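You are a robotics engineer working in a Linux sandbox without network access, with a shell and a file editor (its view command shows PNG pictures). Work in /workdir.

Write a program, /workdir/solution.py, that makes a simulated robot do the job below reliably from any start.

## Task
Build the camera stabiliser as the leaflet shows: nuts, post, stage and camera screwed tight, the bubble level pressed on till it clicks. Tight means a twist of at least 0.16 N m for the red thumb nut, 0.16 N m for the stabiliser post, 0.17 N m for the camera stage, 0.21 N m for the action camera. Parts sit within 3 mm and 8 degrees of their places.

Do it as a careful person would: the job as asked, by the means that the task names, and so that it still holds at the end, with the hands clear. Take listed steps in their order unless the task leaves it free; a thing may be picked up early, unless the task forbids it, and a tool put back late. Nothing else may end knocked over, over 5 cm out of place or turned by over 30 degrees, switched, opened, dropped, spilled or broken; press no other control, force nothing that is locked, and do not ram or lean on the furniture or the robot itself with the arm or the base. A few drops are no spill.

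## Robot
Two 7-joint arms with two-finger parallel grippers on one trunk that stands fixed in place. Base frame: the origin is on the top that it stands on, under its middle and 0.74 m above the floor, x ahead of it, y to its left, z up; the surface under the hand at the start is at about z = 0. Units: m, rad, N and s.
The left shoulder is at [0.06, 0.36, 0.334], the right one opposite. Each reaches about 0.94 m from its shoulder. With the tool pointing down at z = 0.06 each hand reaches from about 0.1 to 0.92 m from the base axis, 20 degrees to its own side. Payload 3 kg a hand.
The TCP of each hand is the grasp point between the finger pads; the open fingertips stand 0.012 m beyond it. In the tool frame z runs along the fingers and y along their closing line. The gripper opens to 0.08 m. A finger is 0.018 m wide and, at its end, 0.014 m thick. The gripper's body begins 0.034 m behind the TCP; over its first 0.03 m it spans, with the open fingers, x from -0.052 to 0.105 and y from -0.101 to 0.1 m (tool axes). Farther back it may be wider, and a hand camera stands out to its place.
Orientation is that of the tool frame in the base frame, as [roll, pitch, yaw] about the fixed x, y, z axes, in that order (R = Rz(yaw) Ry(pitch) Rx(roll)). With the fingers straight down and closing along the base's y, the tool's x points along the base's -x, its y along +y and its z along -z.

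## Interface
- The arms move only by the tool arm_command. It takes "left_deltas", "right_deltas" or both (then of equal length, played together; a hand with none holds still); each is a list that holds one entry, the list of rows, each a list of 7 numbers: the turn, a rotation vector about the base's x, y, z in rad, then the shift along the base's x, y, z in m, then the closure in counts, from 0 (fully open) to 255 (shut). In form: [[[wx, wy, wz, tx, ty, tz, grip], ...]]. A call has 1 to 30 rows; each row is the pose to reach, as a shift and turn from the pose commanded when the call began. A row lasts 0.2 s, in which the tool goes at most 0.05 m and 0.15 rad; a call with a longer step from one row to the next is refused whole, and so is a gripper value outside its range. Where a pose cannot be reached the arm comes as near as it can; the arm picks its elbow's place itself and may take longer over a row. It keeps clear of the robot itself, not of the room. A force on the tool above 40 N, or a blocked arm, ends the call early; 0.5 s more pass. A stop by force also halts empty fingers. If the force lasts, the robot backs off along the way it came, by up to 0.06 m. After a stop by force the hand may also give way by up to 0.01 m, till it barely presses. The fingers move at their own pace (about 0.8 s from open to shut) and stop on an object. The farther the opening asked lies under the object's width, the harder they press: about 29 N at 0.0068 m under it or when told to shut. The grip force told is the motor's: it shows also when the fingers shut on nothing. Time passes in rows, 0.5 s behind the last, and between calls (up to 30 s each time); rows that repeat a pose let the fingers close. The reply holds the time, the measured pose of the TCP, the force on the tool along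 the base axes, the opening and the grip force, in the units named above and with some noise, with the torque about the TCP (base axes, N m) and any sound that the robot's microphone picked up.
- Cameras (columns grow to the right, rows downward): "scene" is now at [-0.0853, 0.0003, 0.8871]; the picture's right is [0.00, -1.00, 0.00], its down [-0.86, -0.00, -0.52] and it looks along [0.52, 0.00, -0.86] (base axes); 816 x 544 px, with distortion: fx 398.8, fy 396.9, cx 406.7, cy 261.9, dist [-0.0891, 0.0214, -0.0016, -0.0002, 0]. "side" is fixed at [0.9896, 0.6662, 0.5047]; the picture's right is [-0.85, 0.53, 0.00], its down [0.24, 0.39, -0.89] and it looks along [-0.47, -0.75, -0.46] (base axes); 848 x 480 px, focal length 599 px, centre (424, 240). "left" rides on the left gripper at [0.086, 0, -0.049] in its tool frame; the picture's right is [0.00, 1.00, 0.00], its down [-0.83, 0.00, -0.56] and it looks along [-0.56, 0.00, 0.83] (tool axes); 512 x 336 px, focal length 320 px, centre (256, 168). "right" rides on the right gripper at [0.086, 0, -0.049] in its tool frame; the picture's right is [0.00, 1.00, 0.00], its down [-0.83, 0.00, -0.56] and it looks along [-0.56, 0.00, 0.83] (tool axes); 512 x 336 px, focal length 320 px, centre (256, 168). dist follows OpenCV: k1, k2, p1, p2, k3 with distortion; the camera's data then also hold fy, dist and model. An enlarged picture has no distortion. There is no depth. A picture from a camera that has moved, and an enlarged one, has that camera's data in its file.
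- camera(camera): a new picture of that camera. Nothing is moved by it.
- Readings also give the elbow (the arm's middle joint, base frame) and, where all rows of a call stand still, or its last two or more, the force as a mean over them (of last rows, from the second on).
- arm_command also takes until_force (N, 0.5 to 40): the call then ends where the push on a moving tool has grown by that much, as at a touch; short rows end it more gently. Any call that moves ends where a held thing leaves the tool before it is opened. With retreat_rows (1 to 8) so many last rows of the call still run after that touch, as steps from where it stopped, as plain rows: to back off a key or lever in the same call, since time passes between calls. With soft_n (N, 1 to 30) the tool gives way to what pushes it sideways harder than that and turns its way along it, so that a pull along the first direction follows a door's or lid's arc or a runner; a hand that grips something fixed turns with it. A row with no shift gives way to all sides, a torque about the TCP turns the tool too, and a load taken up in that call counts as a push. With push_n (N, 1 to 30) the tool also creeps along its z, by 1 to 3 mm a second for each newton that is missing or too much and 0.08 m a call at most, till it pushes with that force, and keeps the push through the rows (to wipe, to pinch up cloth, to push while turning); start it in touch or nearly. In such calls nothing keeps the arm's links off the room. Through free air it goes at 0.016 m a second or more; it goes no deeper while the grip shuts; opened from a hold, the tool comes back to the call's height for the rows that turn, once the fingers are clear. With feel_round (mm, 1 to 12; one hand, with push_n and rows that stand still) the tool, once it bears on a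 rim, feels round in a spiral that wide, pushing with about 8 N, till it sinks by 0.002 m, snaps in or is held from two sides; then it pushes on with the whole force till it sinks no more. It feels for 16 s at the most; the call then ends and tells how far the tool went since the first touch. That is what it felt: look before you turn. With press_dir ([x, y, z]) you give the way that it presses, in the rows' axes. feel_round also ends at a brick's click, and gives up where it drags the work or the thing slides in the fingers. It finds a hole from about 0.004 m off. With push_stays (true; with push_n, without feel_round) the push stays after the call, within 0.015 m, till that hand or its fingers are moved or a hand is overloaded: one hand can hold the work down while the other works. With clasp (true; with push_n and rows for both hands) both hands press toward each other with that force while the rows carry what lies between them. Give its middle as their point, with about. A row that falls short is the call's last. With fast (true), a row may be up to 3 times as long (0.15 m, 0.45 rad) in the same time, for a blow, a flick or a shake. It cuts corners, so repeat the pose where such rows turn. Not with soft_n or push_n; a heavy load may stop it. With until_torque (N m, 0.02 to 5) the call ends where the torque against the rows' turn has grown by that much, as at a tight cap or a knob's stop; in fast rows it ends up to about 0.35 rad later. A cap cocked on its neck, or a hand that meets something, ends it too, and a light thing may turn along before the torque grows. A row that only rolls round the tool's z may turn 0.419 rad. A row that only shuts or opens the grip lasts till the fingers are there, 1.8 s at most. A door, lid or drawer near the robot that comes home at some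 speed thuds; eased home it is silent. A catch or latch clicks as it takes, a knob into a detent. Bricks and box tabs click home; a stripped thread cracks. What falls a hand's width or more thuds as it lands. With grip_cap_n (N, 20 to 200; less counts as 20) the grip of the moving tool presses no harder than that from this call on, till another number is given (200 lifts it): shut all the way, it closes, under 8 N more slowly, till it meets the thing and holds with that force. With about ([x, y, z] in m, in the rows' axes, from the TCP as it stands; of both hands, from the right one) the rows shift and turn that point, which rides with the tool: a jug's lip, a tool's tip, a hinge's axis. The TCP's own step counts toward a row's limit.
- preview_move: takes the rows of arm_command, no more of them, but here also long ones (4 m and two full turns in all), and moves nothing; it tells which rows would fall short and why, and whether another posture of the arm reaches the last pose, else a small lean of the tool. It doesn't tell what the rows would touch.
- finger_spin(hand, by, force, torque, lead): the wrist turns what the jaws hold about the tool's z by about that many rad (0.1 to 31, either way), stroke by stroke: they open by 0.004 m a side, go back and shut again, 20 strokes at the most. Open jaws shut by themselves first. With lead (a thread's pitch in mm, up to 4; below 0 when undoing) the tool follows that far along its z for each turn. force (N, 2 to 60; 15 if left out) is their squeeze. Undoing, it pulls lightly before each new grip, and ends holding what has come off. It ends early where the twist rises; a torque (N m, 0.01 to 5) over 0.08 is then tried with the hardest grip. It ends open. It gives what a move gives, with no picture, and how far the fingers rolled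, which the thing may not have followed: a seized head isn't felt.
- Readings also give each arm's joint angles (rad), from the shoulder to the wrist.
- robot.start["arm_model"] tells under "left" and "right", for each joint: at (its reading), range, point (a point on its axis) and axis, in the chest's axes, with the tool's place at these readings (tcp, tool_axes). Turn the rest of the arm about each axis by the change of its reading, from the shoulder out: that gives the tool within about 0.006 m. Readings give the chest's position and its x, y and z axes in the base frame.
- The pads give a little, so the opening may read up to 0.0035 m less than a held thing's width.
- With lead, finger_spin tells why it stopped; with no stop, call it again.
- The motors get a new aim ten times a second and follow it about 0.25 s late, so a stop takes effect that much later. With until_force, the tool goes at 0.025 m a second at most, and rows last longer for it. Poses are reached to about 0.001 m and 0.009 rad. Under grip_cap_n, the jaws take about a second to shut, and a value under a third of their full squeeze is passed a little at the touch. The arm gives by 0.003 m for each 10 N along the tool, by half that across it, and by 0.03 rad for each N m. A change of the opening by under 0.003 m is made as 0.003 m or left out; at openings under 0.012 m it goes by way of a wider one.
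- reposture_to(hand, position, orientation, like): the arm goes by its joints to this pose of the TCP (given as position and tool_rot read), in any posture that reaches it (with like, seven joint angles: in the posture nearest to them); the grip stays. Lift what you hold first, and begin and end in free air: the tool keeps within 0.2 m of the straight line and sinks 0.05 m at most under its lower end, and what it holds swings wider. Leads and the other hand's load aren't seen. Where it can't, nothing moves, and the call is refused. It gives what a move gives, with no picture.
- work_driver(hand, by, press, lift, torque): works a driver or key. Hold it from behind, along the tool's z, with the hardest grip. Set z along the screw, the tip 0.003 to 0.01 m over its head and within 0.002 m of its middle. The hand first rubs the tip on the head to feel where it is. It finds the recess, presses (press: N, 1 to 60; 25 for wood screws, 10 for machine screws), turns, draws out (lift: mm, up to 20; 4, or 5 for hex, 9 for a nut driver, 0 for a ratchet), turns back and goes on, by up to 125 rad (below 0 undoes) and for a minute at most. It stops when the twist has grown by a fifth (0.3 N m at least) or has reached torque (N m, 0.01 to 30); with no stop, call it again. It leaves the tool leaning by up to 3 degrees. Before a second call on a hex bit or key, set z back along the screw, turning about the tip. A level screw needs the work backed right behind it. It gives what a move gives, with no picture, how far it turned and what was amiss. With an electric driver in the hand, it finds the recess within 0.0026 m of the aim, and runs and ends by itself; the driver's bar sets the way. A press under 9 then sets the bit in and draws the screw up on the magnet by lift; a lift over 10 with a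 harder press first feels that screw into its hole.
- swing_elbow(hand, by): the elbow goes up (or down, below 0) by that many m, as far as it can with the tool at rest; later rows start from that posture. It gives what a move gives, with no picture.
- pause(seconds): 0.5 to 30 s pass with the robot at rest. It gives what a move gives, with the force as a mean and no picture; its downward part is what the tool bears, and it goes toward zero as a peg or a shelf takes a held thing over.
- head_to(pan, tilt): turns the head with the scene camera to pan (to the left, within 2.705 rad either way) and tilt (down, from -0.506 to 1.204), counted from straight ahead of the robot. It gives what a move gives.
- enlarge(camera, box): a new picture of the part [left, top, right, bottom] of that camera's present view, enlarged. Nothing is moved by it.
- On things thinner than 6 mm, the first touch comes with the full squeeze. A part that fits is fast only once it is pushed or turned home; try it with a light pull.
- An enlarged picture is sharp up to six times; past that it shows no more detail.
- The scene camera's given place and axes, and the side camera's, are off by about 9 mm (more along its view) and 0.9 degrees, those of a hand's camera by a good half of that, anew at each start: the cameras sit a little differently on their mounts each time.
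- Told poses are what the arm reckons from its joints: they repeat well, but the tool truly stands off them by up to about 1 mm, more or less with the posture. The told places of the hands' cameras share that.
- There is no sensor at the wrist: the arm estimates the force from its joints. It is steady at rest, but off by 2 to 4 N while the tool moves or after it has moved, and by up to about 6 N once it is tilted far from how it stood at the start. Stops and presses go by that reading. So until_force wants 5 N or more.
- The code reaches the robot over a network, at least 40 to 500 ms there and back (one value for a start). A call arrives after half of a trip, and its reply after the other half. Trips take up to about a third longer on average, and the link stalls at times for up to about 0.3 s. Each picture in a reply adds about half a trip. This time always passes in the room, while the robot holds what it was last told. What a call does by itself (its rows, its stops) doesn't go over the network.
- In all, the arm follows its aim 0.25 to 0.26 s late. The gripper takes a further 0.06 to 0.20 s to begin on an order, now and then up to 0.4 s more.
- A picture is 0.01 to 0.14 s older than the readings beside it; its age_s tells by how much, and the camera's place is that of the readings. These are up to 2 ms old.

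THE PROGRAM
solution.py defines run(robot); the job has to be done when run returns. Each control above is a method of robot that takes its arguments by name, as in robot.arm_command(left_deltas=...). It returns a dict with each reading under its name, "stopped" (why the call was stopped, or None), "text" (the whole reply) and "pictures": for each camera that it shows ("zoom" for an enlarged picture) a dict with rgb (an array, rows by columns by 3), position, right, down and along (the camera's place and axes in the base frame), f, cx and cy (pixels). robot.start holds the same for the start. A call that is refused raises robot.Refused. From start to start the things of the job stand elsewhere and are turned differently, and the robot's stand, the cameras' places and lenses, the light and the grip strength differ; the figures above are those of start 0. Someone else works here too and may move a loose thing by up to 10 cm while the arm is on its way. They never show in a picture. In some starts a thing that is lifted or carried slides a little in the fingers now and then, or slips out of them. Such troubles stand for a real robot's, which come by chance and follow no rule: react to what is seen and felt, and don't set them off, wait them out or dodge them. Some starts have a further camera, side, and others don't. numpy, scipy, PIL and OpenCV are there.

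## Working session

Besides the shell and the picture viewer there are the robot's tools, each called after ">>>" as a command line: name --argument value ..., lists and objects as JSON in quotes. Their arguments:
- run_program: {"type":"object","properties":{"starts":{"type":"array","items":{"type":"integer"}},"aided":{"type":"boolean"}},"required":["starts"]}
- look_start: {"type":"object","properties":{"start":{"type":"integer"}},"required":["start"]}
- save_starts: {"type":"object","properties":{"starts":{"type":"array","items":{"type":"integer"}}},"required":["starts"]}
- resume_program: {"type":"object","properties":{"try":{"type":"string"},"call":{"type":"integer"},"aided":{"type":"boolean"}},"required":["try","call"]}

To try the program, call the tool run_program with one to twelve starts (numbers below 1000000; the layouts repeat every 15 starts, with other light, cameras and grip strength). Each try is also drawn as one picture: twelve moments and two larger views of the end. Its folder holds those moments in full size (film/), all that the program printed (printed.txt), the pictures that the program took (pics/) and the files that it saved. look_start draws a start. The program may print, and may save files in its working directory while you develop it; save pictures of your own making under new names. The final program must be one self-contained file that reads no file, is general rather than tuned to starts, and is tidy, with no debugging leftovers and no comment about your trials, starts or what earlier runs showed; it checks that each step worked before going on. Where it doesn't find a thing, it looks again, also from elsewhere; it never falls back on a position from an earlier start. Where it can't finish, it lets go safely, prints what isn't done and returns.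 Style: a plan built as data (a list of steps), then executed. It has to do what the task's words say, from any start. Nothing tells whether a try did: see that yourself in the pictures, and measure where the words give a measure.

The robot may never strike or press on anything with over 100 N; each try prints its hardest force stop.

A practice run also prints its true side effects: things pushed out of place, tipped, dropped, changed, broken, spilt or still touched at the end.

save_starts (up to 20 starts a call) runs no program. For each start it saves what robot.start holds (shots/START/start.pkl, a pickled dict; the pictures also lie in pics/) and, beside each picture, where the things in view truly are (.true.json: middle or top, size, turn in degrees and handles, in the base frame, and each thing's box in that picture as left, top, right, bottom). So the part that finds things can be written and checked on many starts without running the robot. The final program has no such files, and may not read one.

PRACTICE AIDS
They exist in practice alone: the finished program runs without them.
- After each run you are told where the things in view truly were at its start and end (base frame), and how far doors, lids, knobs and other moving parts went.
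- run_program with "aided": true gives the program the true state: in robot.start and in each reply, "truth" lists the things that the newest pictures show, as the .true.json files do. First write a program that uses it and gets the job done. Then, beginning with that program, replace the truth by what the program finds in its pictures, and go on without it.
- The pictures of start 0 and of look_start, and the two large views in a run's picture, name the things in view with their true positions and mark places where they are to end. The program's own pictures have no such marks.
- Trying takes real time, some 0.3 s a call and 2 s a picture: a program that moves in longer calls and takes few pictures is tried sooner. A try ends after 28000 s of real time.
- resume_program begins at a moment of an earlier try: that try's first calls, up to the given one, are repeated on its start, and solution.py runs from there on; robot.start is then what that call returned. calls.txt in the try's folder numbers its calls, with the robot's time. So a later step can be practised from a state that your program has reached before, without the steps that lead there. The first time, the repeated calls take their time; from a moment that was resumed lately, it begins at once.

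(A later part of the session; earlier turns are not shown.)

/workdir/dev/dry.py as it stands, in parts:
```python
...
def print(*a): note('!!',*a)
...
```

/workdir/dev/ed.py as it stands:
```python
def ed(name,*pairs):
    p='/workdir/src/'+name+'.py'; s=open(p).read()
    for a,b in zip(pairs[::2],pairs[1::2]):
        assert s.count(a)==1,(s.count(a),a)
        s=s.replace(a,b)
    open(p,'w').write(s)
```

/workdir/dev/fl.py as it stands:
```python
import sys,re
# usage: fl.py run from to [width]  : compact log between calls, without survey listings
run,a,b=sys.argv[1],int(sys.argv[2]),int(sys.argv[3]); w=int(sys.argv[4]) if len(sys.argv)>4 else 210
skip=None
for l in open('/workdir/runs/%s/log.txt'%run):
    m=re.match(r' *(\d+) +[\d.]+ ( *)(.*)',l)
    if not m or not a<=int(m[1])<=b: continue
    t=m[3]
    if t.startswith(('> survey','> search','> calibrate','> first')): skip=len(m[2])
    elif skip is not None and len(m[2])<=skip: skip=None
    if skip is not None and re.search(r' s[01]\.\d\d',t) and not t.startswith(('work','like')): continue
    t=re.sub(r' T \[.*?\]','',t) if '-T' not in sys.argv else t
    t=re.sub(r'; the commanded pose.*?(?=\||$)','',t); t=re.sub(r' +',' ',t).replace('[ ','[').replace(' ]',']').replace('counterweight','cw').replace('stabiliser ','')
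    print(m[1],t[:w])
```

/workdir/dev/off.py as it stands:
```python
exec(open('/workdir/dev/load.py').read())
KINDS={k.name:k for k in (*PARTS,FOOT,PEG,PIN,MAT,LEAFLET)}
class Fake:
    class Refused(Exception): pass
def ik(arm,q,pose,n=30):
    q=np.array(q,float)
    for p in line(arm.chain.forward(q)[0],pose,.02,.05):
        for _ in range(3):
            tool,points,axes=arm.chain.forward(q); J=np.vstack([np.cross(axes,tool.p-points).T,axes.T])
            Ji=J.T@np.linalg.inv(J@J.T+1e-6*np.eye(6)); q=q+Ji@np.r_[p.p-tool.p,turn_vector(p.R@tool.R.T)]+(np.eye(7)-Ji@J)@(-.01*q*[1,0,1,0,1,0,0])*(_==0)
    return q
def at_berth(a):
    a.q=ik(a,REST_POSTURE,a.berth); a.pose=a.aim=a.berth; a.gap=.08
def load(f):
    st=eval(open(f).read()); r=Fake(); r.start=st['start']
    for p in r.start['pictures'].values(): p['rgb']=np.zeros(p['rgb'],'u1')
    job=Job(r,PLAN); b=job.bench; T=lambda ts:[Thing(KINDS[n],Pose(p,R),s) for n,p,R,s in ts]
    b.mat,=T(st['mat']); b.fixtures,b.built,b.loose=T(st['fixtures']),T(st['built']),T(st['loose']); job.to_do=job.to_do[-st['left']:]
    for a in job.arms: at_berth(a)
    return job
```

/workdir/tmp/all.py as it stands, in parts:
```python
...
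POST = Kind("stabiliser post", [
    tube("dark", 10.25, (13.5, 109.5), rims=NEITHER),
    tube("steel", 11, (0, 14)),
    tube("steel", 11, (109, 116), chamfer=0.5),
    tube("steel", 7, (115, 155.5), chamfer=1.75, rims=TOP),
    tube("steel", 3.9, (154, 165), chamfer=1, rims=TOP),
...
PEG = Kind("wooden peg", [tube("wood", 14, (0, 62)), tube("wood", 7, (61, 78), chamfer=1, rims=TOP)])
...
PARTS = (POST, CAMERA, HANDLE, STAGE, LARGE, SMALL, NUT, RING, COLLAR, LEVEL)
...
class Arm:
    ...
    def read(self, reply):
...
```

```bash
cd /workdir && grep -n "=== STEP" runs/029_start90/log.txt | head -14; awk '/=== STEP 9/{f=1} f' runs/029_start90/log.txt | grep -v " work 0" | head -50 | cut -c1-230; ls runs/029_start90/*.jpg | tail -50 | head -20
```

```text
1:    0    0.0  === STEP 0 look round wall 0
27:    9    8.4  === STEP 1 tune the hand cameras wall 163
87:   41   90.4  === STEP 2 put on a large counterweight wall 239
120:   62  124.5  === STEP 3 put on a large counterweight wall 285
151:   81  152.3  === STEP 4 put on a large counterweight wall 321
206:  118  217.0  === STEP 5 put on a large counterweight wall 400
237:  137  246.1  === STEP 6 put on a small counterweight wall 440
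270:  158  284.3  === STEP 7 put on a small counterweight wall 509
304:  169  300.3  === STEP 7 put on a small counterweight wall 549
335:  188  343.5  === STEP 8 screw on a thumb nut wall 591
456:  281  488.5  === STEP 9 screw on a thumb nut wall 992
497:  298  526.6  === STEP 9 screw on a thumb nut wall 1040
538:  315  567.9  === STEP 9 screw on a thumb nut wall 1088
579:  332  610.6  === STEP 9 screw on a thumb nut wall 1138
  281  488.5  === STEP 9 screw on a thumb nut wall 992
  281  488.5  > fetch 
  281  488.5   > examine right red thumb nut
  282  491.8    . r  n9 g0 p [ 334.5 -242.5  127.6] yaw -0.1 tilt 14.8 F [0.9, 1.3, -0.6] T [0.15, 0.17, -0.12] gap 79.9 gf 0 el 0.66 q [ 0.4 -0.2 -0.1  2.9  0.1  0.7  0.3] 
  284  497.5    . r  n17 g0 p [ 342.9 -264.4   87. ] yaw 120.0 tilt 20.2 F [-0.1, -0.1, 0.7] T [0.02, 0.15, 0.18] gap 79.9 gf 0 el 0.65 q [ 0.7 -0.1 -0.4  2.9  0.7  0.5 -2.5] 
  285  497.5    red thumb nut [ 337.  -242.5   13.9] yaw -157.5 tilt 89.7 s0.69 | err [-0.9 -0.4  0.9] true yaw 81.0 tilt 90
  285  497.5   > restage right red thumb nut
  286  502.2   . r  n8 g0 p [ 342.9 -265.2  380.6] yaw 119.9 tilt 20.1 F [-0.1, 0.4, -1.5] T [0.18, 0.33, 0.01] gap 79.9 gf 0 el 0.61 q  
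  287  505.5   . r repo n1 g0 p [ 359.7 -619.7  360.2] yaw -34.4 tilt 0.1 F [0.5, 1.6, 0.0] T [0.17, -0.02, -0.19] gap 79.9 gf 0 el 0.65 q  
  287  505.5   > examine left red thumb nut
  288  510.6    . l  n21 g0 p [ 307.5 -241.   123.9] yaw -0.1 tilt 0.2 F [-1.3, 1.2, -0.3] T [-0.02, -0.03, -0.01] gap 79.9 gf 0 el 0.54 q [ 0.6  0.7  0.6  1.8 -0.5  0.8  1.5] 
  290  516.4    . l  n20 g0 p [ 329.8 -241.6   91. ] yaw -150.0 tilt 0.3 F [-2.1, 2.0, -0.2] T [-0.13, -0.19, 0.12] gap 79.9 gf 0 el 0.47 q [ 0.4  1.   0.9  1.7 -0.9  1.  -1. ] 
  291  516.4    red thumb nut [ 337.1 -243.    13.9] yaw 45.1 tilt 89.3 s0.67 | err [-0.8 -1.   0.9] true yaw 81.0 tilt 90
  291  516.4   > restage left red thumb nut
  291  516.4   FAILED found no way to take the red thumb nut
  291  516.4  > free_hands
  292  519.7   . l  n1 g0 p [ 329.7 -241.6   91. ] yaw -149.9 tilt 0.3 F [-2.1, 2.0, -0.1] T [-0.13, -0.19, 0.11] gap 79.9 gf 0 el 0.47 q  
  293  521.1   . l  n3 g0 p [ 330.5 -241.6  146. ] yaw -150.0 tilt 0.2 F [-2.0, 0.7, -0.6] T [-0.01, -0.08, -0.08] gap 79.9 gf 0 el 0.50 q  
  293  521.1  > survey
  294  523.0   . l  n6 g0 p [ 325.8 -232.9  380. ] yaw -150.0 tilt 0.2 F [-1.0, 2.2, -2.2] T [-0.06, -0.1, -0.08] gap 79.9 gf 0 el 0.57 q  
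  295  526.6   . l repo n1 g0 p [360.4 620.6 360.2] yaw 34.7 tilt 0.2 F [-0.7, 0.7, -0.3] T [0.09, -0.05, 0.06] gap 79.9 gf 0 el 0.65 q  
  298  526.6   mat [504.9  -0.4   0. ] yaw 90.0 tilt 0.0 s0.37
  298  526.6   leaflet [257.2  35.5   0.1] yaw 90.0 tilt 0.0 s0.64
  298  526.6   wooden peg [ 328.4 -216.5   10.2] yaw 7.3 tilt 47.5 s0.31
  298  526.6   stabiliser foot [494.8  -0.7  12. ] yaw 89.9 tilt 0.0 s0.00
  298  526.6   large counterweight [494.9  71.3  24. ] yaw 89.9 tilt 0.0 s0.61 | err [ 0.9 -0.7  0. ] true yaw -163.0 tilt 0
  298  526.6   large counterweight [494.8 -72.7  24. ] yaw 89.9 tilt 0.0 s0.52 | err [0.8 0.3 0. ] true yaw -73.0 tilt 0
  298  526.6   large counterweight [494.9  71.3  34. ] yaw 89.9 tilt 0.0 s0.63 | err [ 0.9 -0.7  0. ] true yaw 168.0 tilt 0
  298  526.6   large counterweight [494.8 -72.7  34. ] yaw 89.9 tilt 0.0 s0.61 | err [ 0.8 -0.7  0. ] true yaw -158.0 tilt 0
  298  526.6   small counterweight [494.9  71.3  44. ] yaw 89.9 tilt 0.0 s0.62 | err [-0.1 -0.7  0.5] true yaw 34.0 tilt 0
  298  526.6   small counterweight [494.8 -72.7  44. ] yaw 89.9 tilt 0.0 s0.68 | err [-0.2  0.3 -0.5] true yaw 23.0 tilt 0
  298  526.6   red thumb nut [494.9  71.3  53. ] yaw 89.9 tilt 0.0 s0.64 | err [-0.1 -0.7  0. ] true yaw -135.0 tilt 0
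  298  526.6   stabiliser post [408.5 200.1  12. ] yaw 0.1 tilt 0.0 s0.52 | err [-1.5  0.1 -0.5] true yaw 90.0 tilt 0
  298  526.6   action camera [525.8 274.4  34.8] yaw 89.0 tilt 88.8 s0.66 | err [0.  0.6 0.1] true yaw 89.0 tilt 90
  298  526.6   gimbal handle [408.7 247.8  71.7] yaw -145.7 tilt 0.8 s0.58 | err [-0.8 -0.4 -0.1] true yaw -147.0 tilt 0
  298  526.6   top collar [641.8 303.   12. ] yaw -0.6 tilt 0.0 s0.64 | err [ 0.8  1.  -0.5] true yaw -47.0 tilt 0
  298  526.6   bubble level [655.3 108.9  12. ] yaw -0.8 tilt 0.0 s0.52 | err [ 0.3 -0.1  0.1] true yaw -105.0 tilt 0
  298  526.6   bearing ring [665.5 -51.8  11. ] yaw 0.7 tilt 49.5 s0.48 | err [-2.4 -0.7  1.6] true yaw -158.0 tilt 38
  298  526.6   camera stage [483.6 296.9  12. ] yaw 1.2 tilt 0.0 s0.50 | err [-0.4  0.9  0. ] true yaw 102.0 tilt 0
  298  526.6   red thumb nut [ 335.1 -243.4   13.6] yaw -27.5 tilt 87.1 s0.58 | err [-2.8 -1.3  0.9] true yaw 81.0 tilt 90
  298  526.6  === STEP 9 screw on a thumb nut wall 1040
  298  526.6  > fetch 
  298  526.6   > examine right red thumb nut
  299  535.6    . r  n11 g0 p [ 335.2 -242.2  126. ] yaw 0.0 tilt 15.0 F [0.1, -0.1, 0.8] T [0.11, 0.14, -0.14] gap 79.9 gf 0 el 0.66 q [ 0.2 -0.2  0.2  2.9  0.2  0.7  0.2] 
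  301  541.1    . r  n17 g0 p [ 343.  -264.8   86.7] yaw 120.1 tilt 20.1 F [-0.1, -0.3, 0.3] T [0.24, 0.22, 0.15] gap 79.9 gf 0 el 0.65 q [ 0.4 -0.  -0.2  2.9  0.8  0.5 -2.5] 
  302  541.1    red thumb nut [ 337.2 -242.1   14. ] yaw 80.2 tilt 90.0 s0.66 | err [-0.7  0.   1. ] true yaw 81.0 tilt 90
  302  541.1   > restage right red thumb nut
  303  545.6   . r  n8 g0 p [ 342.5 -264.6  379.6] yaw 120.0 tilt 19.9 F [0.0, 0.2, -1.6] T [0.08, 0.28, 0.03] gap 79.9 gf 0 el 0.62 q  
  304  549.1   . r repo n1 g0 p [ 360.5 -620.3  360.1] yaw -34.5 tilt 0.3 F [0.7, 1.8, 0.0] T [0.09, 0.27, 0.05] gap 79.9 gf 0 el 0.65 q  
  304  549.1   > examine left red thumb nut
runs/029_start90/v0325_71_examine.jpg
runs/029_start90/v0332_72_survey.jpg
runs/029_start90/v0332_73_survey.jpg
runs/029_start90/v0332_74_survey.jpg
runs/029_start90/v0336_75_examine.jpg
runs/029_start90/v0336_76_examine.jpg
runs/029_start90/v0342_77_examine.jpg
runs/029_start90/v0342_78_examine.jpg
runs/029_start90/v0349_79_survey.jpg
runs/029_start90/v0349_80_survey.jpg
runs/029_start90/v0349_81_survey.jpg
runs/029_start90/v0353_82_examine.jpg
runs/029_start90/v0353_83_examine.jpg
runs/029_start90/v0359_84_examine.jpg
runs/029_start90/v0359_85_examine.jpg
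runs/029_start90/v0366_86_survey.jpg
runs/029_start90/v0366_87_survey.jpg
runs/029_start90/v0366_88_survey.jpg
runs/029_start90/v0370_89_examine.jpg
runs/029_start90/v0370_90_examine.jpg
```

```bash
cd /workdir && ls runs/029_start90/*.jpg | head -5; sed -n 2,26p runs/029_start90/log.txt | cut -c1-200 | grep -v "^ *[0-9]* *[0-9.]* *\. "; python - <<'E'
import cv2,glob,numpy as np
fs=sorted(glob.glob('/workdir/runs/029_start90/v0009*'))
ims=[cv2.imread(f) for f in fs[-2:]]
cv2.imwrite('/workdir/tmp/a.png',np.hstack(ims))
E
```

```text
runs/029_start90/v0009_1_first_survey.jpg
runs/029_start90/v0009_2_first_survey.jpg
runs/029_start90/v0009_3_first_survey.jpg
runs/029_start90/v0023_4_calibrate.jpg
runs/029_start90/v0023_5_calibrate.jpg
    0    0.0  > first_survey
    9    8.4   mat [524.3   4.8   0. ] yaw 90.3 tilt 0.0 s0.37
    9    8.4   leaflet [276.4  39.5   0.1] yaw 90.2 tilt 0.0 s0.64
    9    8.4   wooden peg [ 348.8 -212.1   10.2] yaw 7.6 tilt 47.5 s0.31
    9    8.4   stabiliser foot [514.8   4.6  12. ] yaw 90.3 tilt 0.0 s0.00
    9    8.4   stabiliser post [427.1 204.8  12. ] yaw 0.3 tilt 0.0 s0.52 | err [17.1  4.8 -0.5] true yaw 90.0 tilt 0
    9    8.4   action camera [544.1 279.6  34.8] yaw 89.3 tilt 88.8 s0.66 | err [18.3  5.9  0.1] true yaw 89.0 tilt 90
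    9    8.4   gimbal handle [427.  252.5  71.7] yaw -145.5 tilt 0.8 s0.58 | err [17.4  4.2 -0.1] true yaw -147.0 tilt 1
    9    8.4   red thumb nut [392.5 -47.3  12. ] yaw 1.8 tilt 0.0 s0.66 | err [18.5  3.7  0. ] true yaw -92.0 tilt 0
    9    8.4   top collar [660.  308.7  12. ] yaw -0.3 tilt 0.0 s0.64 | err [19.   6.7 -0.5] true yaw -47.0 tilt 0
    9    8.4   bubble level [674.3 114.7  12. ] yaw -0.6 tilt 0.0 s0.52 | err [19.3  5.7  0.2] true yaw -105.0 tilt 0
    9    8.4   camera stage [502. 302.  12.] yaw 1.5 tilt 0.0 s0.50 | err [18.  6.  0.] true yaw 102.0 tilt 0
    9    8.4   large counterweight [ 642.1 -226.9   12. ] yaw -0.1 tilt 0.0 s0.50 | err [21.1  4.1  0. ] true yaw -150.0 tilt 0
    9    8.4   large counterweight [ 430.  -157.5   12. ] yaw -1.5 tilt 0.0 s0.48 | err [19.   3.5  0. ] true yaw -104.0 tilt 0
    9    8.4   large counterweight [ 330.2 -316.1    0. ] yaw -1.8 tilt 0.0 s0.42 | err [19.2  2.9  0. ] true yaw -131.0 tilt 0
    9    8.4   large counterweight [ 592.7 -388.8    0. ] yaw -2.0 tilt 0.0 s0.41 | err [21.7  3.2  0. ] true yaw 117.0 tilt 0
    9    8.4   small counterweight [ 446.7 -353.     8.4] yaw -0.0 tilt 30.7 s0.62 | err [20.7  2.7 -0.8] true yaw 2.0 tilt 30
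    9    8.4   red thumb nut [ 355.7 -239.    13.6] yaw -31.9 tilt 87.3 s0.57 | err [17.8  3.1  0.9] true yaw 81.0 tilt 90
    9    8.4   bearing ring [685.2 -45.9  11. ] yaw 0.9 tilt 49.5 s0.48 | err [17.2  5.1  1.6] true yaw -159.0 tilt 40
    9    8.4   small counterweight [665.8 -49.9  27. ] yaw -5.5 tilt 60.4 s0.33 | err [174.6  98.5  12.2] true yaw 82.0 tilt 0
    9    8.4  cpu first_survey 33
```

View /workdir/tmp/a.png

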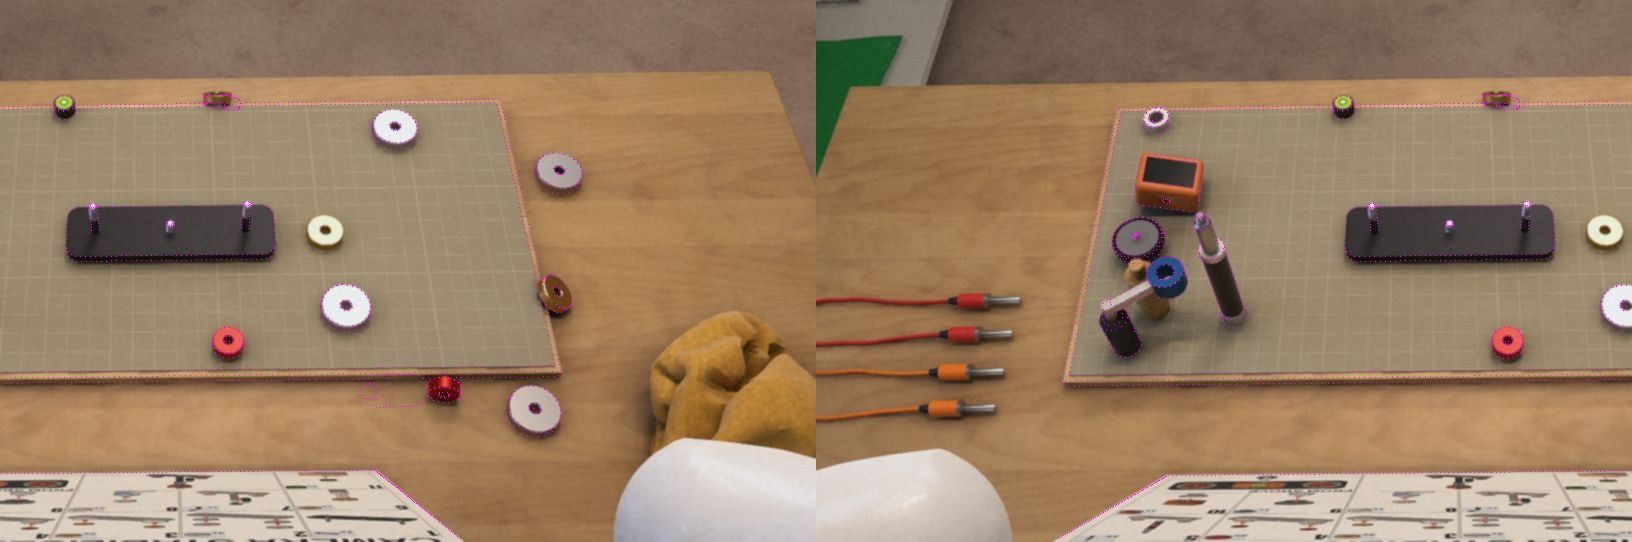

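```bash
cd /workdir && python - <<'E'
import sys; sys.path.insert(0,'/workdir/dev')
from ed import ed
ed('c_vision',"        if kind.round and kind.radius < 0.05:\n            for way, up","        if kind.round and kind not in (POST, PEG):\n            for way, up")
E
python - <<'E'
exec(open('/workdir/dev/load.py').read())
for k in (*PARTS,PEG): print(k.name, round(k.radius,4))
E
timeout 560 python dev/survey.py runs/029_start90 runs/028_start75 runs/029_start92 2>&1 | tail -40; for s in 81 82 83 84 85 86 87 88 89 90 91 92; do echo $s $(grep -m1 "wooden peg" runs/029_start$s/log.txt | cut -c14-100); done
```

```text
stabiliser post 0.0832
action camera 0.0403
gimbal handle 0.0576
camera stage 0.0249
large counterweight 0.0233
small counterweight 0.0183
red thumb nut 0.0153
bearing ring 0.0154
top collar 0.0139
bubble level 0.0125
wooden peg 0.0414
runs/029_start90 n 15 min 0.33 lack [] ['small counterweight@669,-50 s0.33 e181'] peg [array([-79., 275.,  -0.])] {'mat': 0.37, 'leaf': 0.64, 'wood': 0.3, 'stab': 0.52, 'acti': 0.66, 'gimb': 0.58} 27s
runs/028_start75 n 15 min 0.43 lack [] [] peg [array([-75., 276.,  -0.])] {'mat': 0.47, 'leaf': 0.7, 'wood': 0.29, 'stab': 0.56, 'acti': 0.67, 'gimb': 0.59} 25s
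runs/029_start92 n 15 min 0.42 lack [] [] peg [array([-79., 275.,  -0.])] {'mat': 0.44, 'leaf': 0.46, 'wood': 0.57, 'stab': 0.5, 'gimb': 0.51, 'acti': 0.49} 18s
81 wooden peg [430.2 176.1 12. ] yaw 0.4 tilt 0.0 s0.58
82 wooden peg [416.9 376.5 12. ] yaw -2.4 tilt 0.0 s0.64
83 wooden peg [419.8 177.1 12. ] yaw -0.2 tilt 0.0 s0.56
84 wooden peg [434.5 384.7 12. ] yaw -1.5 tilt 0.0 s0.54
85 wooden peg [417.9 265.4 12. ] yaw -0.9 tilt 0.0 s0.64
86 wooden peg [416.9 272.4 12. ] yaw -0.0 tilt 0.0 s0.58
87 wooden peg [425.1 288.5 12. ] yaw -0.1 tilt 0.0 s0.55
88 wooden peg [422.9 181.5 12. ] yaw -1.4 tilt 0.0 s0.56
89 wooden peg [414.8 185.4 12. ] yaw -3.5 tilt 0.0 s0.59
90 wooden peg [ 348.8 -212.1 10.2] yaw 7.6 tilt 47.5 s0.31
91 wooden peg [424.5 173.4 12. ] yaw -0.3 tilt 0.0 s0.57
92 wooden peg [419. 286.9 12. ] yaw -0.5 tilt 0.0 s0.57
```

```bash
cd /workdir && for s in 83 84 85 87 89; do echo "#### $s"; grep -B7 -m1 "FAILED the fingers did not close" runs/029_start$s/log.txt | cut -c1-215; done
```

```text
#### 83
  124  222.9    large counterweight [ 368.5 -408.8   12. ] yaw -0.2 tilt 0.0 s0.50 | err [-0.5  0.2  0. ] true yaw 173.0 tilt 0
  124  222.9   > grip right large counterweight  
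  125  228.4    . r  n15 g63 p [ 369.1 -408.8   80. ] yaw -135.2 tilt 0.2 F [-0.1, 0.1, 0.8] T [-0.02, -0.18, 0.09] gap 60.1 gf 0 el 0.64 q [ 1.3 -0.2 -1.7  2.9 -0.7  0.2 -3.6] 
  126  228.4    likeness grip 0.59 large counterweight [ 369.  -408.5   12. ] yaw -0.2 tilt 0.0 s0.50 | err [-0.   0.5 -0. ] true yaw 173.0 tilt 0
  127  229.4    . r  n1 g63 p [ 368.7 -408.2   76.7] yaw -135.2 tilt 0.2 F [0.5, -0.1, 0.4] T [-0.04, -0.05, 0.13] gap 60.1 gf 0 el 0.65 q  right hand out of reach, approached as far as the arm can: row 1 (row 1: th
  128  230.2    . r  n5 g63 _force=8 p [ 368.7 -408.5   76.7] yaw -135.2 tilt 0.2 F [0.4, 0.0, 0.3] T [-0.05, -0.05, 0.12] gap 60.1 gf 0 el 0.65 q  right hand out of reach, approached as far as the arm can: row 1 (r
  129  231.6    . r  n1 g255 p [ 368.7 -408.4   76.7] yaw -135.3 tilt 0.1 F [0.2, -0.2, 1.1] T [-0.09, -0.16, -0.05] gap 0.0 gf 32 el 0.65 q  
  129  231.6    FAILED the fingers did not close well on the large counterweight
#### 84
  379  646.4  > restage left top collar
  379  646.4   > grip left top collar  
  380  651.9    . l  n13 g127 p [556.7  83.3  80.7] yaw -0.2 tilt 0.2 F [-0.6, -1.4, -2.3] T [0.23, -0.32, -0.04] gap 39.9 gf 0 el 0.58 q [ 0.3  0.5  0.2  2.1 -0.2  0.5  0.6] 
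  381  651.9    likeness grip 0.62 top collar [556.4  83.   12. ] yaw 179.3 tilt 0.0 s0.61 | err [-0.6 -1.  -0.5] true yaw 34.0 tilt 0
  382  652.9    . l  n1 g127 p [556.   83.6  70.2] yaw -0.3 tilt 0.3 F [-0.5, -2.7, -0.3] T [0.37, -0.35, 0.12] gap 39.9 gf 0 el 0.57 q  
  383  655.3    . l  n5 g127 _force=8 p [556.8  83.5  26. ] yaw -0.3 tilt 0.2 F [2.2, -2.7, -1.4] T [0.38, 0.16, 0.19] gap 39.9 gf 0 el 0.55 q  
  384  656.9    . l  n1 g255 p [556.7  83.5  25.9] yaw -0.3 tilt 0.2 F [2.2, -2.7, -1.4] T [0.39, 0.15, 0.19] gap 0.0 gf 26 el 0.55 q  
  384  656.9    FAILED the fingers did not close well on the top collar
#### 85
  144  242.3    small counterweight [ 564.5 -337.8   12. ] yaw -1.2 tilt 0.0 s0.66 | err [-0.5  0.2 -0.5] true yaw 143.0 tilt 0
  144  242.3   > grip right small counterweight  
  145  245.1    . r  n2 g95 p [ 564.3 -337.6   80.6] yaw -91.1 tilt 0.0 F [-0.5, 1.3, 1.3] T [-0.05, -0.11, 0.02] gap 50.0 gf 0 el 0.60 q  
  146  245.1    likeness grip 0.90 small counterweight [ 564.1 -337.3   12. ] yaw -1.2 tilt 0.0 s0.66 | err [-0.9  0.7 -0.5] true yaw 143.0 tilt 0
  147  246.2    . r  n1 g95 p [ 563.9 -337.4   70.6] yaw -91.1 tilt 0.0 F [-0.4, 1.9, 1.6] T [-0.17, -0.18, 0.05] gap 50.0 gf 0 el 0.60 q  
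  148  248.7    . r  n5 g95 _force=8 p [ 563.7 -337.6   25.4] yaw -91.1 tilt 0.0 F [-1.5, 2.5, 2.7] T [-0.3, -0.2, 0.17] gap 50.0 gf 0 el 0.57 q  
  149  249.9    . r  n1 g255 p [ 564.  -337.3   25.7] yaw -91.1 tilt 0.0 F [-1.3, 2.6, 2.9] T [-0.28, -0.19, 0.18] gap 0.0 gf 18 el 0.57 q  
  149  249.9    FAILED the fingers did not close well on the small counterweight
#### 87
   64  135.9    large counterweight [ 384.4 -199.2   12. ] yaw -1.5 tilt 0.0 s0.59 | err [-0.6 -0.2  0. ] true yaw -1.0 tilt 0
   64  135.9   > grip right large counterweight  
   65  140.4    . r  n9 g63 p [ 384.9 -198.6   80.1] yaw 28.6 tilt 0.5 F [-1.9, -1.4, 0.3] T [0.07, -0.12, -0.01] gap 60.0 gf 0 el 0.64 q [ 0.2  0.1  0.2  2.8 -0.1  0.2  0. ] 
   66  140.4    likeness grip 0.63 large counterweight [ 384.2 -199.2   11.9] yaw -1.5 tilt 0.0 s0.59 | err [-0.8 -0.2 -0.1] true yaw -1.0 tilt 0
   67  142.3    . r  n1 g63 p [ 383.7 -198.5   70.1] yaw 28.6 tilt 0.6 F [-1.0, 1.9, 1.6] T [-0.24, -0.05, -0.01] gap 60.0 gf 0 el 0.64 q  
   68  145.1    . r  n5 g63 _force=8 p [ 383.9 -198.7   25.5] yaw 28.7 tilt 0.5 F [0.5, 2.8, 0.7] T [-0.47, 0.01, -0.04] gap 60.0 gf 0 el 0.61 q  
   69  146.9    . r  n1 g255 p [ 383.9 -198.8   25.6] yaw 28.7 tilt 0.5 F [0.4, 2.8, 0.7] T [-0.47, -0.01, -0.04] gap 0.0 gf 24 el 0.61 q  
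   69  146.9    FAILED the fingers did not close well on the large counterweight
#### 89
  203  375.6    red thumb nut [ 569.  -168.1   12. ] yaw -0.4 tilt 0.0 s0.63 | err [0.  0.9 0. ] true yaw 161.0 tilt 0
  203  375.6   > grip right red thumb nut  
  204  379.7    . r  n7 g121 p [ 569.1 -168.7   83.4] yaw 134.8 tilt 0.2 F [0.3, 0.0, 0.3] T [0.0, 0.03, 0.06] gap 41.9 gf 0 el 0.57 q  
  205  379.7    likeness grip 0.79 red thumb nut [ 569.5 -169.3   12. ] yaw -0.4 tilt 0.0 s0.63 | err [ 0.5 -0.3  0. ] true yaw 161.0 tilt 0
  206  381.1    . r  n1 g121 p [ 569.1 -169.    74.2] yaw 134.7 tilt 0.2 F [-0.4, 0.2, -0.7] T [-0.01, -0.16, 0.06] gap 41.9 gf 0 el 0.56 q  
  207  383.6    . r  n5 g121 _force=8 p [ 569.2 -169.5   28.6] yaw 134.7 tilt 0.2 F [0.9, -0.6, -0.1] T [0.05, 0.16, 0.06] gap 41.9 gf 0 el 0.53 q  
  208  385.4    . r  n1 g255 p [ 569.3 -169.6   28.7] yaw 134.7 tilt 0.2 F [0.9, -0.7, 0.0] T [0.07, 0.16, 0.05] gap 0.0 gf 21 el 0.53 q  
  208  385.4    FAILED the fingers did not close well on the red thumb nut
```

```bash
cd /workdir && for s in 87 92; do echo "#### $s"; grep -B9 -m1 "FAILED the fingers met" runs/029_start$s/log.txt | cut -c1-235; done;  for s in 83 92; do echo "#### $s"; grep -B12 -m1 "does not lie in the" runs/029_start$s/log.txt | cut -c1-215; done
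```

```text
#### 87
  287  584.5    . r  n17 g0 p [ 325.2 -185.3   85. ] yaw 120.1 tilt 0.1 F [0.3, 0.3, 1.0] T [0.01, 0.13, -0.15] gap 80.0 gf 0 el 0.65 q [ 1.9 -0.1 -1.5  3.  -0.5  0.2 -1.2] 
  288  584.5    red thumb nut [ 325.2 -184.9    0. ] yaw 0.6 tilt 0.0 s0.66 | err [-0.8  0.1  0. ] true yaw -65.0 tilt 0
  288  584.5   > restage right red thumb nut
  288  584.5    > grip right red thumb nut  
  289  590.1     . r  n7 g121 p [ 335.8 -188.3   69.6] yaw 165.5 tilt 10.2 F [0.0, 0.6, -0.1] T [-0.15, 0.12, -0.12] gap 42.0 gf 0 el 0.61 q  
  290  590.1     likeness grip 0.82 red thumb nut [ 326.2 -185.5    0. ] yaw 0.6 tilt 0.0 s0.66 | err [ 0.2 -0.5  0. ] true yaw -65.0 tilt 0
  291  592.0     . r  n1 g121 p [ 334.8 -188.    61. ] yaw 165.4 tilt 10.2 F [0.0, 0.4, 0.0] T [-0.1, 0.07, -0.09] gap 42.0 gf 0 el 0.61 q  
  292  594.7     . r  n5 g121 _force=8 p [ 329.4 -186.5   25.4] yaw 165.5 tilt 10.2 F [1.6, 0.0, 2.2] T [0.18, 0.16, -0.11] gap 42.0 gf 0 el 0.59 q  stopped in row 5: F was asked; the commanded pose now lies on the row's line, as far a
  293  596.2     . r  n4 g121 _force=8 p [ 329.4 -186.5   25.5] yaw 165.4 tilt 10.2 F [2.8, 1.1, 3.2] T [-0.09, 0.41, -0.01] gap 42.0 gf 0 el 0.59 q  stopped in row 3: F was asked; the commanded pose now lies on the row's line, as far 
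  293  596.2     FAILED the fingers met something on their way to the red thumb nut
#### 92
  456  848.4    . l  n20 g0 p [346.3 356.4 148.9] yaw -119.8 tilt 20.2 F [1.7, -1.3, 0.7] T [0.13, 0.08, -0.03] gap 79.6 gf 0 el 0.65 q [ 0.5 -0.4 -0.7  2.9  0.   0.7 -2.2] 
  458  853.0    . l  n9 g0 p [370.3 259.3 124.6] yaw 180.0 tilt 20.0 F [0.6, -1.1, 1.1] T [0.15, -0.17, -0.08] gap 79.6 gf 0 el 0.65 q [ 0.9 -0.1 -0.7  2.7  0.1  0.8 -2.9] 
  459  853.0    gimbal handle [282.1 290.7  16. ] yaw 135.9 tilt 89.5 s0.54 | err [-0.7 -0.4  0.5] true yaw 146.0 tilt 90
  459  853.0   > grip left gimbal handle  
  460  859.1    . l  n8 g151 p [328.8 255.8  73. ] yaw -123.1 tilt 20.2 F [2.3, -1.2, 0.8] T [0.21, 0.24, -0.16] gap 32.8 gf 0 el 0.65 q  
  461  859.1    likeness grip 0.53 gimbal handle [282.2 291.4  15.9] yaw 135.9 tilt 89.5 s0.54 | err [-0.6  0.2  0.4] true yaw 146.0 tilt 90
  462  860.6    . l  n1 g151 p [326.1 252.8  62.8] yaw -123.2 tilt 20.2 F [1.2, -1.2, -0.3] T [0.09, 0.29, -0.11] gap 32.8 gf 0 el 0.64 q  
  463  863.3    . l  n5 g151 _force=8 p [318.5 243.5  28.1] yaw -123.2 tilt 20.2 F [1.8, -1.4, 1.9] T [0.19, 0.07, 0.07] gap 32.8 gf 0 el 0.62 q  stopped in row 5: F was asked; the commanded pose now lies on the row's line, as far alon
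  464  864.7    . l  n3 g151 _force=8 p [318.7 243.3  28.1] yaw -123.2 tilt 20.1 F [1.2, -2.3, 1.7] T [0.3, -0.09, -0.1] gap 32.8 gf 0 el 0.62 q  stopped in row 3: F was asked; the commanded pose now lies on the row's line, as far alon
  464  864.7    FAILED the fingers met something on their way to the gimbal handle
#### 83
  722 1267.6   . l  n5 g255 p [494.2 -98.6 270.7] yaw -68.9 tilt 1.0 F [-1.5, 1.4, -0.4] T [-0.19, -0.09, -0.09] gap 20.9 gf 42 el 0.59 q  
  723 1269.0   . l  n4 g255 p [494.7 -98.4 271. ] yaw -68.9 tilt 1.0 F [-1.1, 2.2, 0.4] T [-0.18, -0.15, -0.04] gap 20.9 gf 41 el 0.59 q  
  724 1270.2   . l  n2 g255 _force=8 p [495.2 -98.9 268.5] yaw -68.9 tilt 0.9 F [-1.5, 2.2, 0.3] T [-0.26, -0.1, 0.02] gap 20.9 gf 42 el 0.59 q  stopped in row 2: F was asked; the commanded pose now lies on the row'
  724 1270.2   > push_to_click left   
  725 1274.6    . l  n19 g255 _force=30 p [ 495.9 -100.7  263.9] yaw -69.0 tilt 1.6 F [-1.9, 0.0, 24.3] T [-0.23, -0.22, -0.03] gap 20.9 gf 42 el 0.59 q [-0.   0.5  1.   1.8 -0.5  1.  -0.1] 
  726 1275.4    . l  n1 g255 p [495.1 -99.7 264.1] yaw -68.9 tilt 1.1 F [-0.3, -2.7, 0.5] T [-0.28, -0.15, 0.07] gap 20.9 gf 42 el 0.59 q  
  726 1275.4    felt False
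  727 1277.0   . l  n5 g255 p [494.7 -98.5 312. ] yaw -68.9 tilt 0.9 F [-0.8, 0.9, -1.4] T [-0.12, -0.15, -0.06] gap 20.9 gf 42 el 0.60 q  
  727 1277.0   > line_up left 
  728 1277.0    likeness measure_load 0.08 bubble level [493.4 -96.3 296.1] yaw 65.9 tilt 1.8 s0.59 | err [-1.5  2.5 -1.8] true yaw -162.0 tilt 28
  728 1277.0    likeness measure_load 0.08 bubble level [494.8 -97.6 293.1] yaw 65.8 tilt 3.0 s0.59 | err [-0.4  1.7 -4.8] true yaw -162.0 tilt 28
  728 1277.0    likeness measure_load 0.05 bubble level [494.9 -96.5 288. ] yaw 65.9 tilt 1.6 s0.59 | err [-0.3  2.5 -9.8] true yaw -162.0 tilt 28
  728 1277.0    FAILED the bubble level does not lie in the fingers as it should
#### 92
  602 1170.2    > grip left action camera  
  603 1181.5     . l  n5 g19 p [572.6 200.3  88.2] yaw -83.5 tilt 24.0 F [2.4, -1.2, -0.2] T [0.17, 0.35, -0.18] gap 73.8 gf 0 el 0.57 q  
  604 1181.5     likeness grip 0.61 action camera [561.7 150.3  35.5] yaw -178.0 tilt 90.7 s0.49 | err [ 0.  -0.7 -0.1] true yaw -178.0 tilt 90
  605 1183.0     . l  n1 g19 p [570.4 197.5  79.1] yaw -83.5 tilt 24.0 F [1.8, 0.2, 0.1] T [-0.08, 0.13, -0.1] gap 73.8 gf 0 el 0.57 q  
  606 1185.6     . l  n5 g19 _force=8 p [561.3 181.6  37.7] yaw -83.5 tilt 23.9 F [2.1, -0.7, 0.3] T [0.08, 0.13, -0.1] gap 73.8 gf 0 el 0.54 q  
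  607 1187.5     . l  n1 g255 p [561.3 181.7  37.5] yaw -83.5 tilt 23.9 F [2.1, -0.8, 0.4] T [0.11, 0.15, -0.1] gap 60.1 gf 32 el 0.54 q  
  607 1187.5     grasp [561.4 181.   38.1] yaw 96.7 tilt 156.3 gap 74 margin 18 cost 0.52 load [-28.8   0.   12.9] yaw -90.2 tilt 109.5
  608 1189.0    . l  n3 g255 p [561.7 181.7  58. ] yaw -83.5 tilt 23.9 F [1.2, -0.7, -1.3] T [0.05, 0.11, -0.12] gap 60.1 gf 32 el 0.55 q  
  609 1190.4    . l  n2 g255 p [561.3 181.8  93.3] yaw -83.5 tilt 23.9 F [1.2, -0.8, -0.8] T [0.07, 0.09, -0.12] gap 60.1 gf 32 el 0.58 q  
  610 1190.4    likeness measure_load 0.10 action camera [561.7 149.8  91. ] yaw -178.3 tilt 90.1 s0.49 | err [ 0.2 -1.1 -0.3] true yaw -178.0 tilt 90
  610 1190.4    likeness measure_load 0.10 action camera [561.6 149.6  90.7] yaw -178.4 tilt 89.9 s0.49 | err [ 0.2 -1.3 -0.5] true yaw -178.0 tilt 90
  610 1190.4    likeness measure_load 0.05 action camera [559.4 149.7  84.3] yaw -179.9 tilt 92.2 s0.49 | err [-1.6 -1.3 -7.9] true yaw -178.0 tilt 90
  610 1190.4    FAILED the action camera does not lie in the fingers as it should
```

```bash
cd /workdir && for s in 81 82 83 84 85 86 87 88 89 90 91 92; do echo $s $(awk '/=== STEP 2/{exit} / mat \[/{l=$0} END{print l}' runs/029_start$s/log.txt | cut -c14-100); done; grep -m2 "out of reach" runs/029_start83/log.txt | cut -c170-600; grep -c "out of reach" runs/029_start*/log.txt; python - <<'E'
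import json,glob
for f in glob.glob('/workdir/shots/0/pics/*scene*.true.json'):
    d=json.load(open(f)); print([t['name'] for t in d['things']], d.keys())
E
```

```text
81 mat [504.1 -99.4 0. ] yaw 90.1 tilt 0.0 s0.35
82 mat [504.6 100. 0. ] yaw 90.1 tilt 0.0 s0.53
83 mat [504. -98.7 0. ] yaw 90.1 tilt 0.0 s0.56
84 mat [503.8 99.3 0. ] yaw 89.9 tilt 0.0 s0.34
85 mat [504.7 0.3 0. ] yaw 90.1 tilt 0.0 s0.56
86 mat [504.8 0.3 0. ] yaw 90.1 tilt 0.0 s0.43
87 mat [504.6 0.2 0. ] yaw 90.0 tilt 0.0 s0.53
88 mat [504.5 -99.4 0. ] yaw 90.0 tilt 0.0 s0.53
89 mat [504.8 -99.9 0. ] yaw 90.2 tilt 0.0 s0.48
90 mat [504.9 -0.4 0. ] yaw 90.0 tilt 0.0 s0.37
91 mat [504.9 -99.5 0. ] yaw 90.0 tilt 0.0 s0.50
92 mat [505.5 0.4 0. ] yaw 90.0 tilt 0.0 s0.44
oached as far as the arm can: row 1 (row 1: the arm would meet the robot's body; short by 0.006 m and 0.0 rad)
ch, approached as far as the arm can: row 1 (row 1: the arm would meet the robot's body; short by 0.009 m and 0.0 rad)
runs/029_start81/log.txt:0
runs/029_start82/log.txt:0
runs/029_start83/log.txt:2
runs/029_start84/log.txt:0
runs/029_start85/log.txt:0
runs/029_start86/log.txt:0
runs/029_start87/log.txt:0
runs/029_start88/log.txt:0
runs/029_start89/log.txt:0
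runs/029_start90/log.txt:0
runs/029_start91/log.txt:0
runs/029_start92/log.txt:0
['large counterweight', 'large counterweight', 'small counterweight', 'large counterweight', 'large counterweight', 'small counterweight', 'bearing ring', 'gimbal handle', 'top collar', 'red thumb nut', 'red thumb nut', 'stabiliser post', 'camera stage', 'action camera', 'bubble level', 'stabiliser foot'] dict_keys(['time_s', 'things'])
```

```bash
cd /workdir && ls runs/029_start92/v06[01]* runs/029_start83/v072*; python - <<'E'
import cv2,glob,numpy as np
fs=sorted(glob.glob('/workdir/runs/029_start92/v0610*'))[-1:]+sorted(glob.glob('/workdir/runs/029_start83/v072*'))[-2:]
ims=[cv2.imread(f) for f in fs]; print(fs,[i.shape for i in ims])
cv2.imwrite('/workdir/tmp/a.png',np.hstack(ims))
E
python dev/fl.py 029_start83 714 724 200
```

```text
runs/029_start83/v0721_117_line_up.jpg
runs/029_start83/v0721_118_line_up.jpg
runs/029_start83/v0721_119_line_up.jpg
runs/029_start83/v0728_120_failed_line_up.jpg
runs/029_start92/v0602_96_examine.jpg
runs/029_start92/v0602_97_examine.jpg
runs/029_start92/v0607_98_grip.jpg
runs/029_start92/v0610_99_failed_restage.jpg
runs/029_start92/v0619_100_survey.jpg
runs/029_start92/v0619_101_survey.jpg
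['/workdir/runs/029_start92/v0610_99_failed_restage.jpg', '/workdir/runs/029_start83/v0721_119_line_up.jpg', '/workdir/runs/029_start83/v0728_120_failed_line_up.jpg'] [(336, 512, 3), (336, 512, 3), (336, 512, 3)]
714 . l n3 g255 p [553.7 206.5 47.4] yaw -134.7 tilt 0.2 F [-0.6, 1.2, -1.5] gap 20.9 gf 42 el 0.54 q 
715 . l n2 g255 p [553.5 207.2 83.1] yaw -134.7 tilt 0.2 F [-1.0, 1.2, -0.7] gap 20.9 gf 42 el 0.56 q 
716 . l n10 g255 p [493.1 -96.9 313.5] yaw -68.9 tilt 0.5 F [-1.4, 1.6, -0.5] gap 20.9 gf 42 el 0.60 q [-0.1 0.5 1. 1.7 -0.4 1.2 -0.1] 
716 > thread_on left 
716 > line_up left 
717 likeness measure_load 0.68 bubble level [492.8 -95.6 298.1] yaw 65.9 tilt 0.7 s0.59 | err [-1.1 2.3 0.3] true yaw -161.0 tilt 0
717 likeness measure_load 0.68 bubble level [493.1 -96.5 297.5] yaw 65.9 tilt 0.6 s0.59 | err [-0.8 1.4 -0.4] true yaw -161.0 tilt 0
717 likeness measure_load 0.11 bubble level [492. -95. 287.2] yaw 65.9 tilt 1.3 s0.59 | err [-1.8 3.1 -10.7] true yaw -161.0 tilt 0
717 work 0.58 [494.4 -97.1 12.] yaw 81.0 tilt 0.0
718 . l n1 g255 p [493.6 -97.6 312.4] yaw -68.9 tilt 0.2 F [-0.8, 0.7, -0.5] gap 20.9 gf 42 el 0.60 q 
719 likeness measure_load 0.70 bubble level [493.2 -96. 297.3] yaw 65.9 tilt 0.6 s0.59 | err [-0.7 2.9 0.4] true yaw -161.0 tilt 1
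719 likeness measure_load 0.68 bubble level [493.5 -96.8 296.7] yaw 65.9 tilt 0.4 s0.59 | err [-0.5 2.2 -0.2] true yaw -161.0 tilt 1
719 likeness measure_load 0.10 bubble level [492.3 -94.1 286.7] yaw 65.9 tilt 1.2 s0.59 | err [-1.6 4.8 -10.1] true yaw -161.0 tilt 1
719 work 0.59 [494.5 -96.9 12.] yaw 81.1 tilt 0.0
720 . l n1 g255 p [494.3 -98.5 312.3] yaw -68.9 tilt 0.2 F [-0.2, 1.3, -1.4] gap 20.9 gf 42 el 0.60 q 
721 likeness measure_load 0.67 bubble level [493.8 -96.8 297.3] yaw 65.9 tilt 0.7 s0.59 | err [-1.1 2.2 0.4] true yaw -161.0 tilt 1
721 likeness measure_load 0.67 bubble level [494.1 -97.6 296.7] yaw 65.9 tilt 0.5 s0.59 | err [-0.8 1.4 -0.2] true yaw -161.0 tilt 1
721 likeness measure_load 0.10 bubble level [492.7 -94.3 287.2] yaw 65.9 tilt 1.6 s0.59 | err [-2.1 4.6 -9.7] true yaw -161.0 tilt 1
721 work 0.56 [494.4 -97. 12.] yaw 81.1 tilt 0.0
721 tip [494.5 -97. 252.] home [494.8 -98.6 260.5] yaw 111.1 tilt 179.1 load [1.8 0.2 15.] yaw 45.2 tilt 179.1 foot [494.4 -97. 12.] yaw 81.1 tilt 0.0
722 . l n5 g255 p [494.2 -98.6 270.7] yaw -68.9 tilt 1.0 F [-1.5, 1.4, -0.4] gap 20.9 gf 42 el 0.59 q 
723 . l n4 g255 p [494.7 -98.4 271.] yaw -68.9 tilt 1.0 F [-1.1, 2.2, 0.4] gap 20.9 gf 41 el 0.59 q 
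724 . l n2 g255 _force=8 p [495.2 -98.9 268.5] yaw -68.9 tilt 0.9 F [-1.5, 2.2, 0.3] gap 20.9 gf 42 el 0.59 q stopped in row 2: F was asked
724 > push_to_click left 
```

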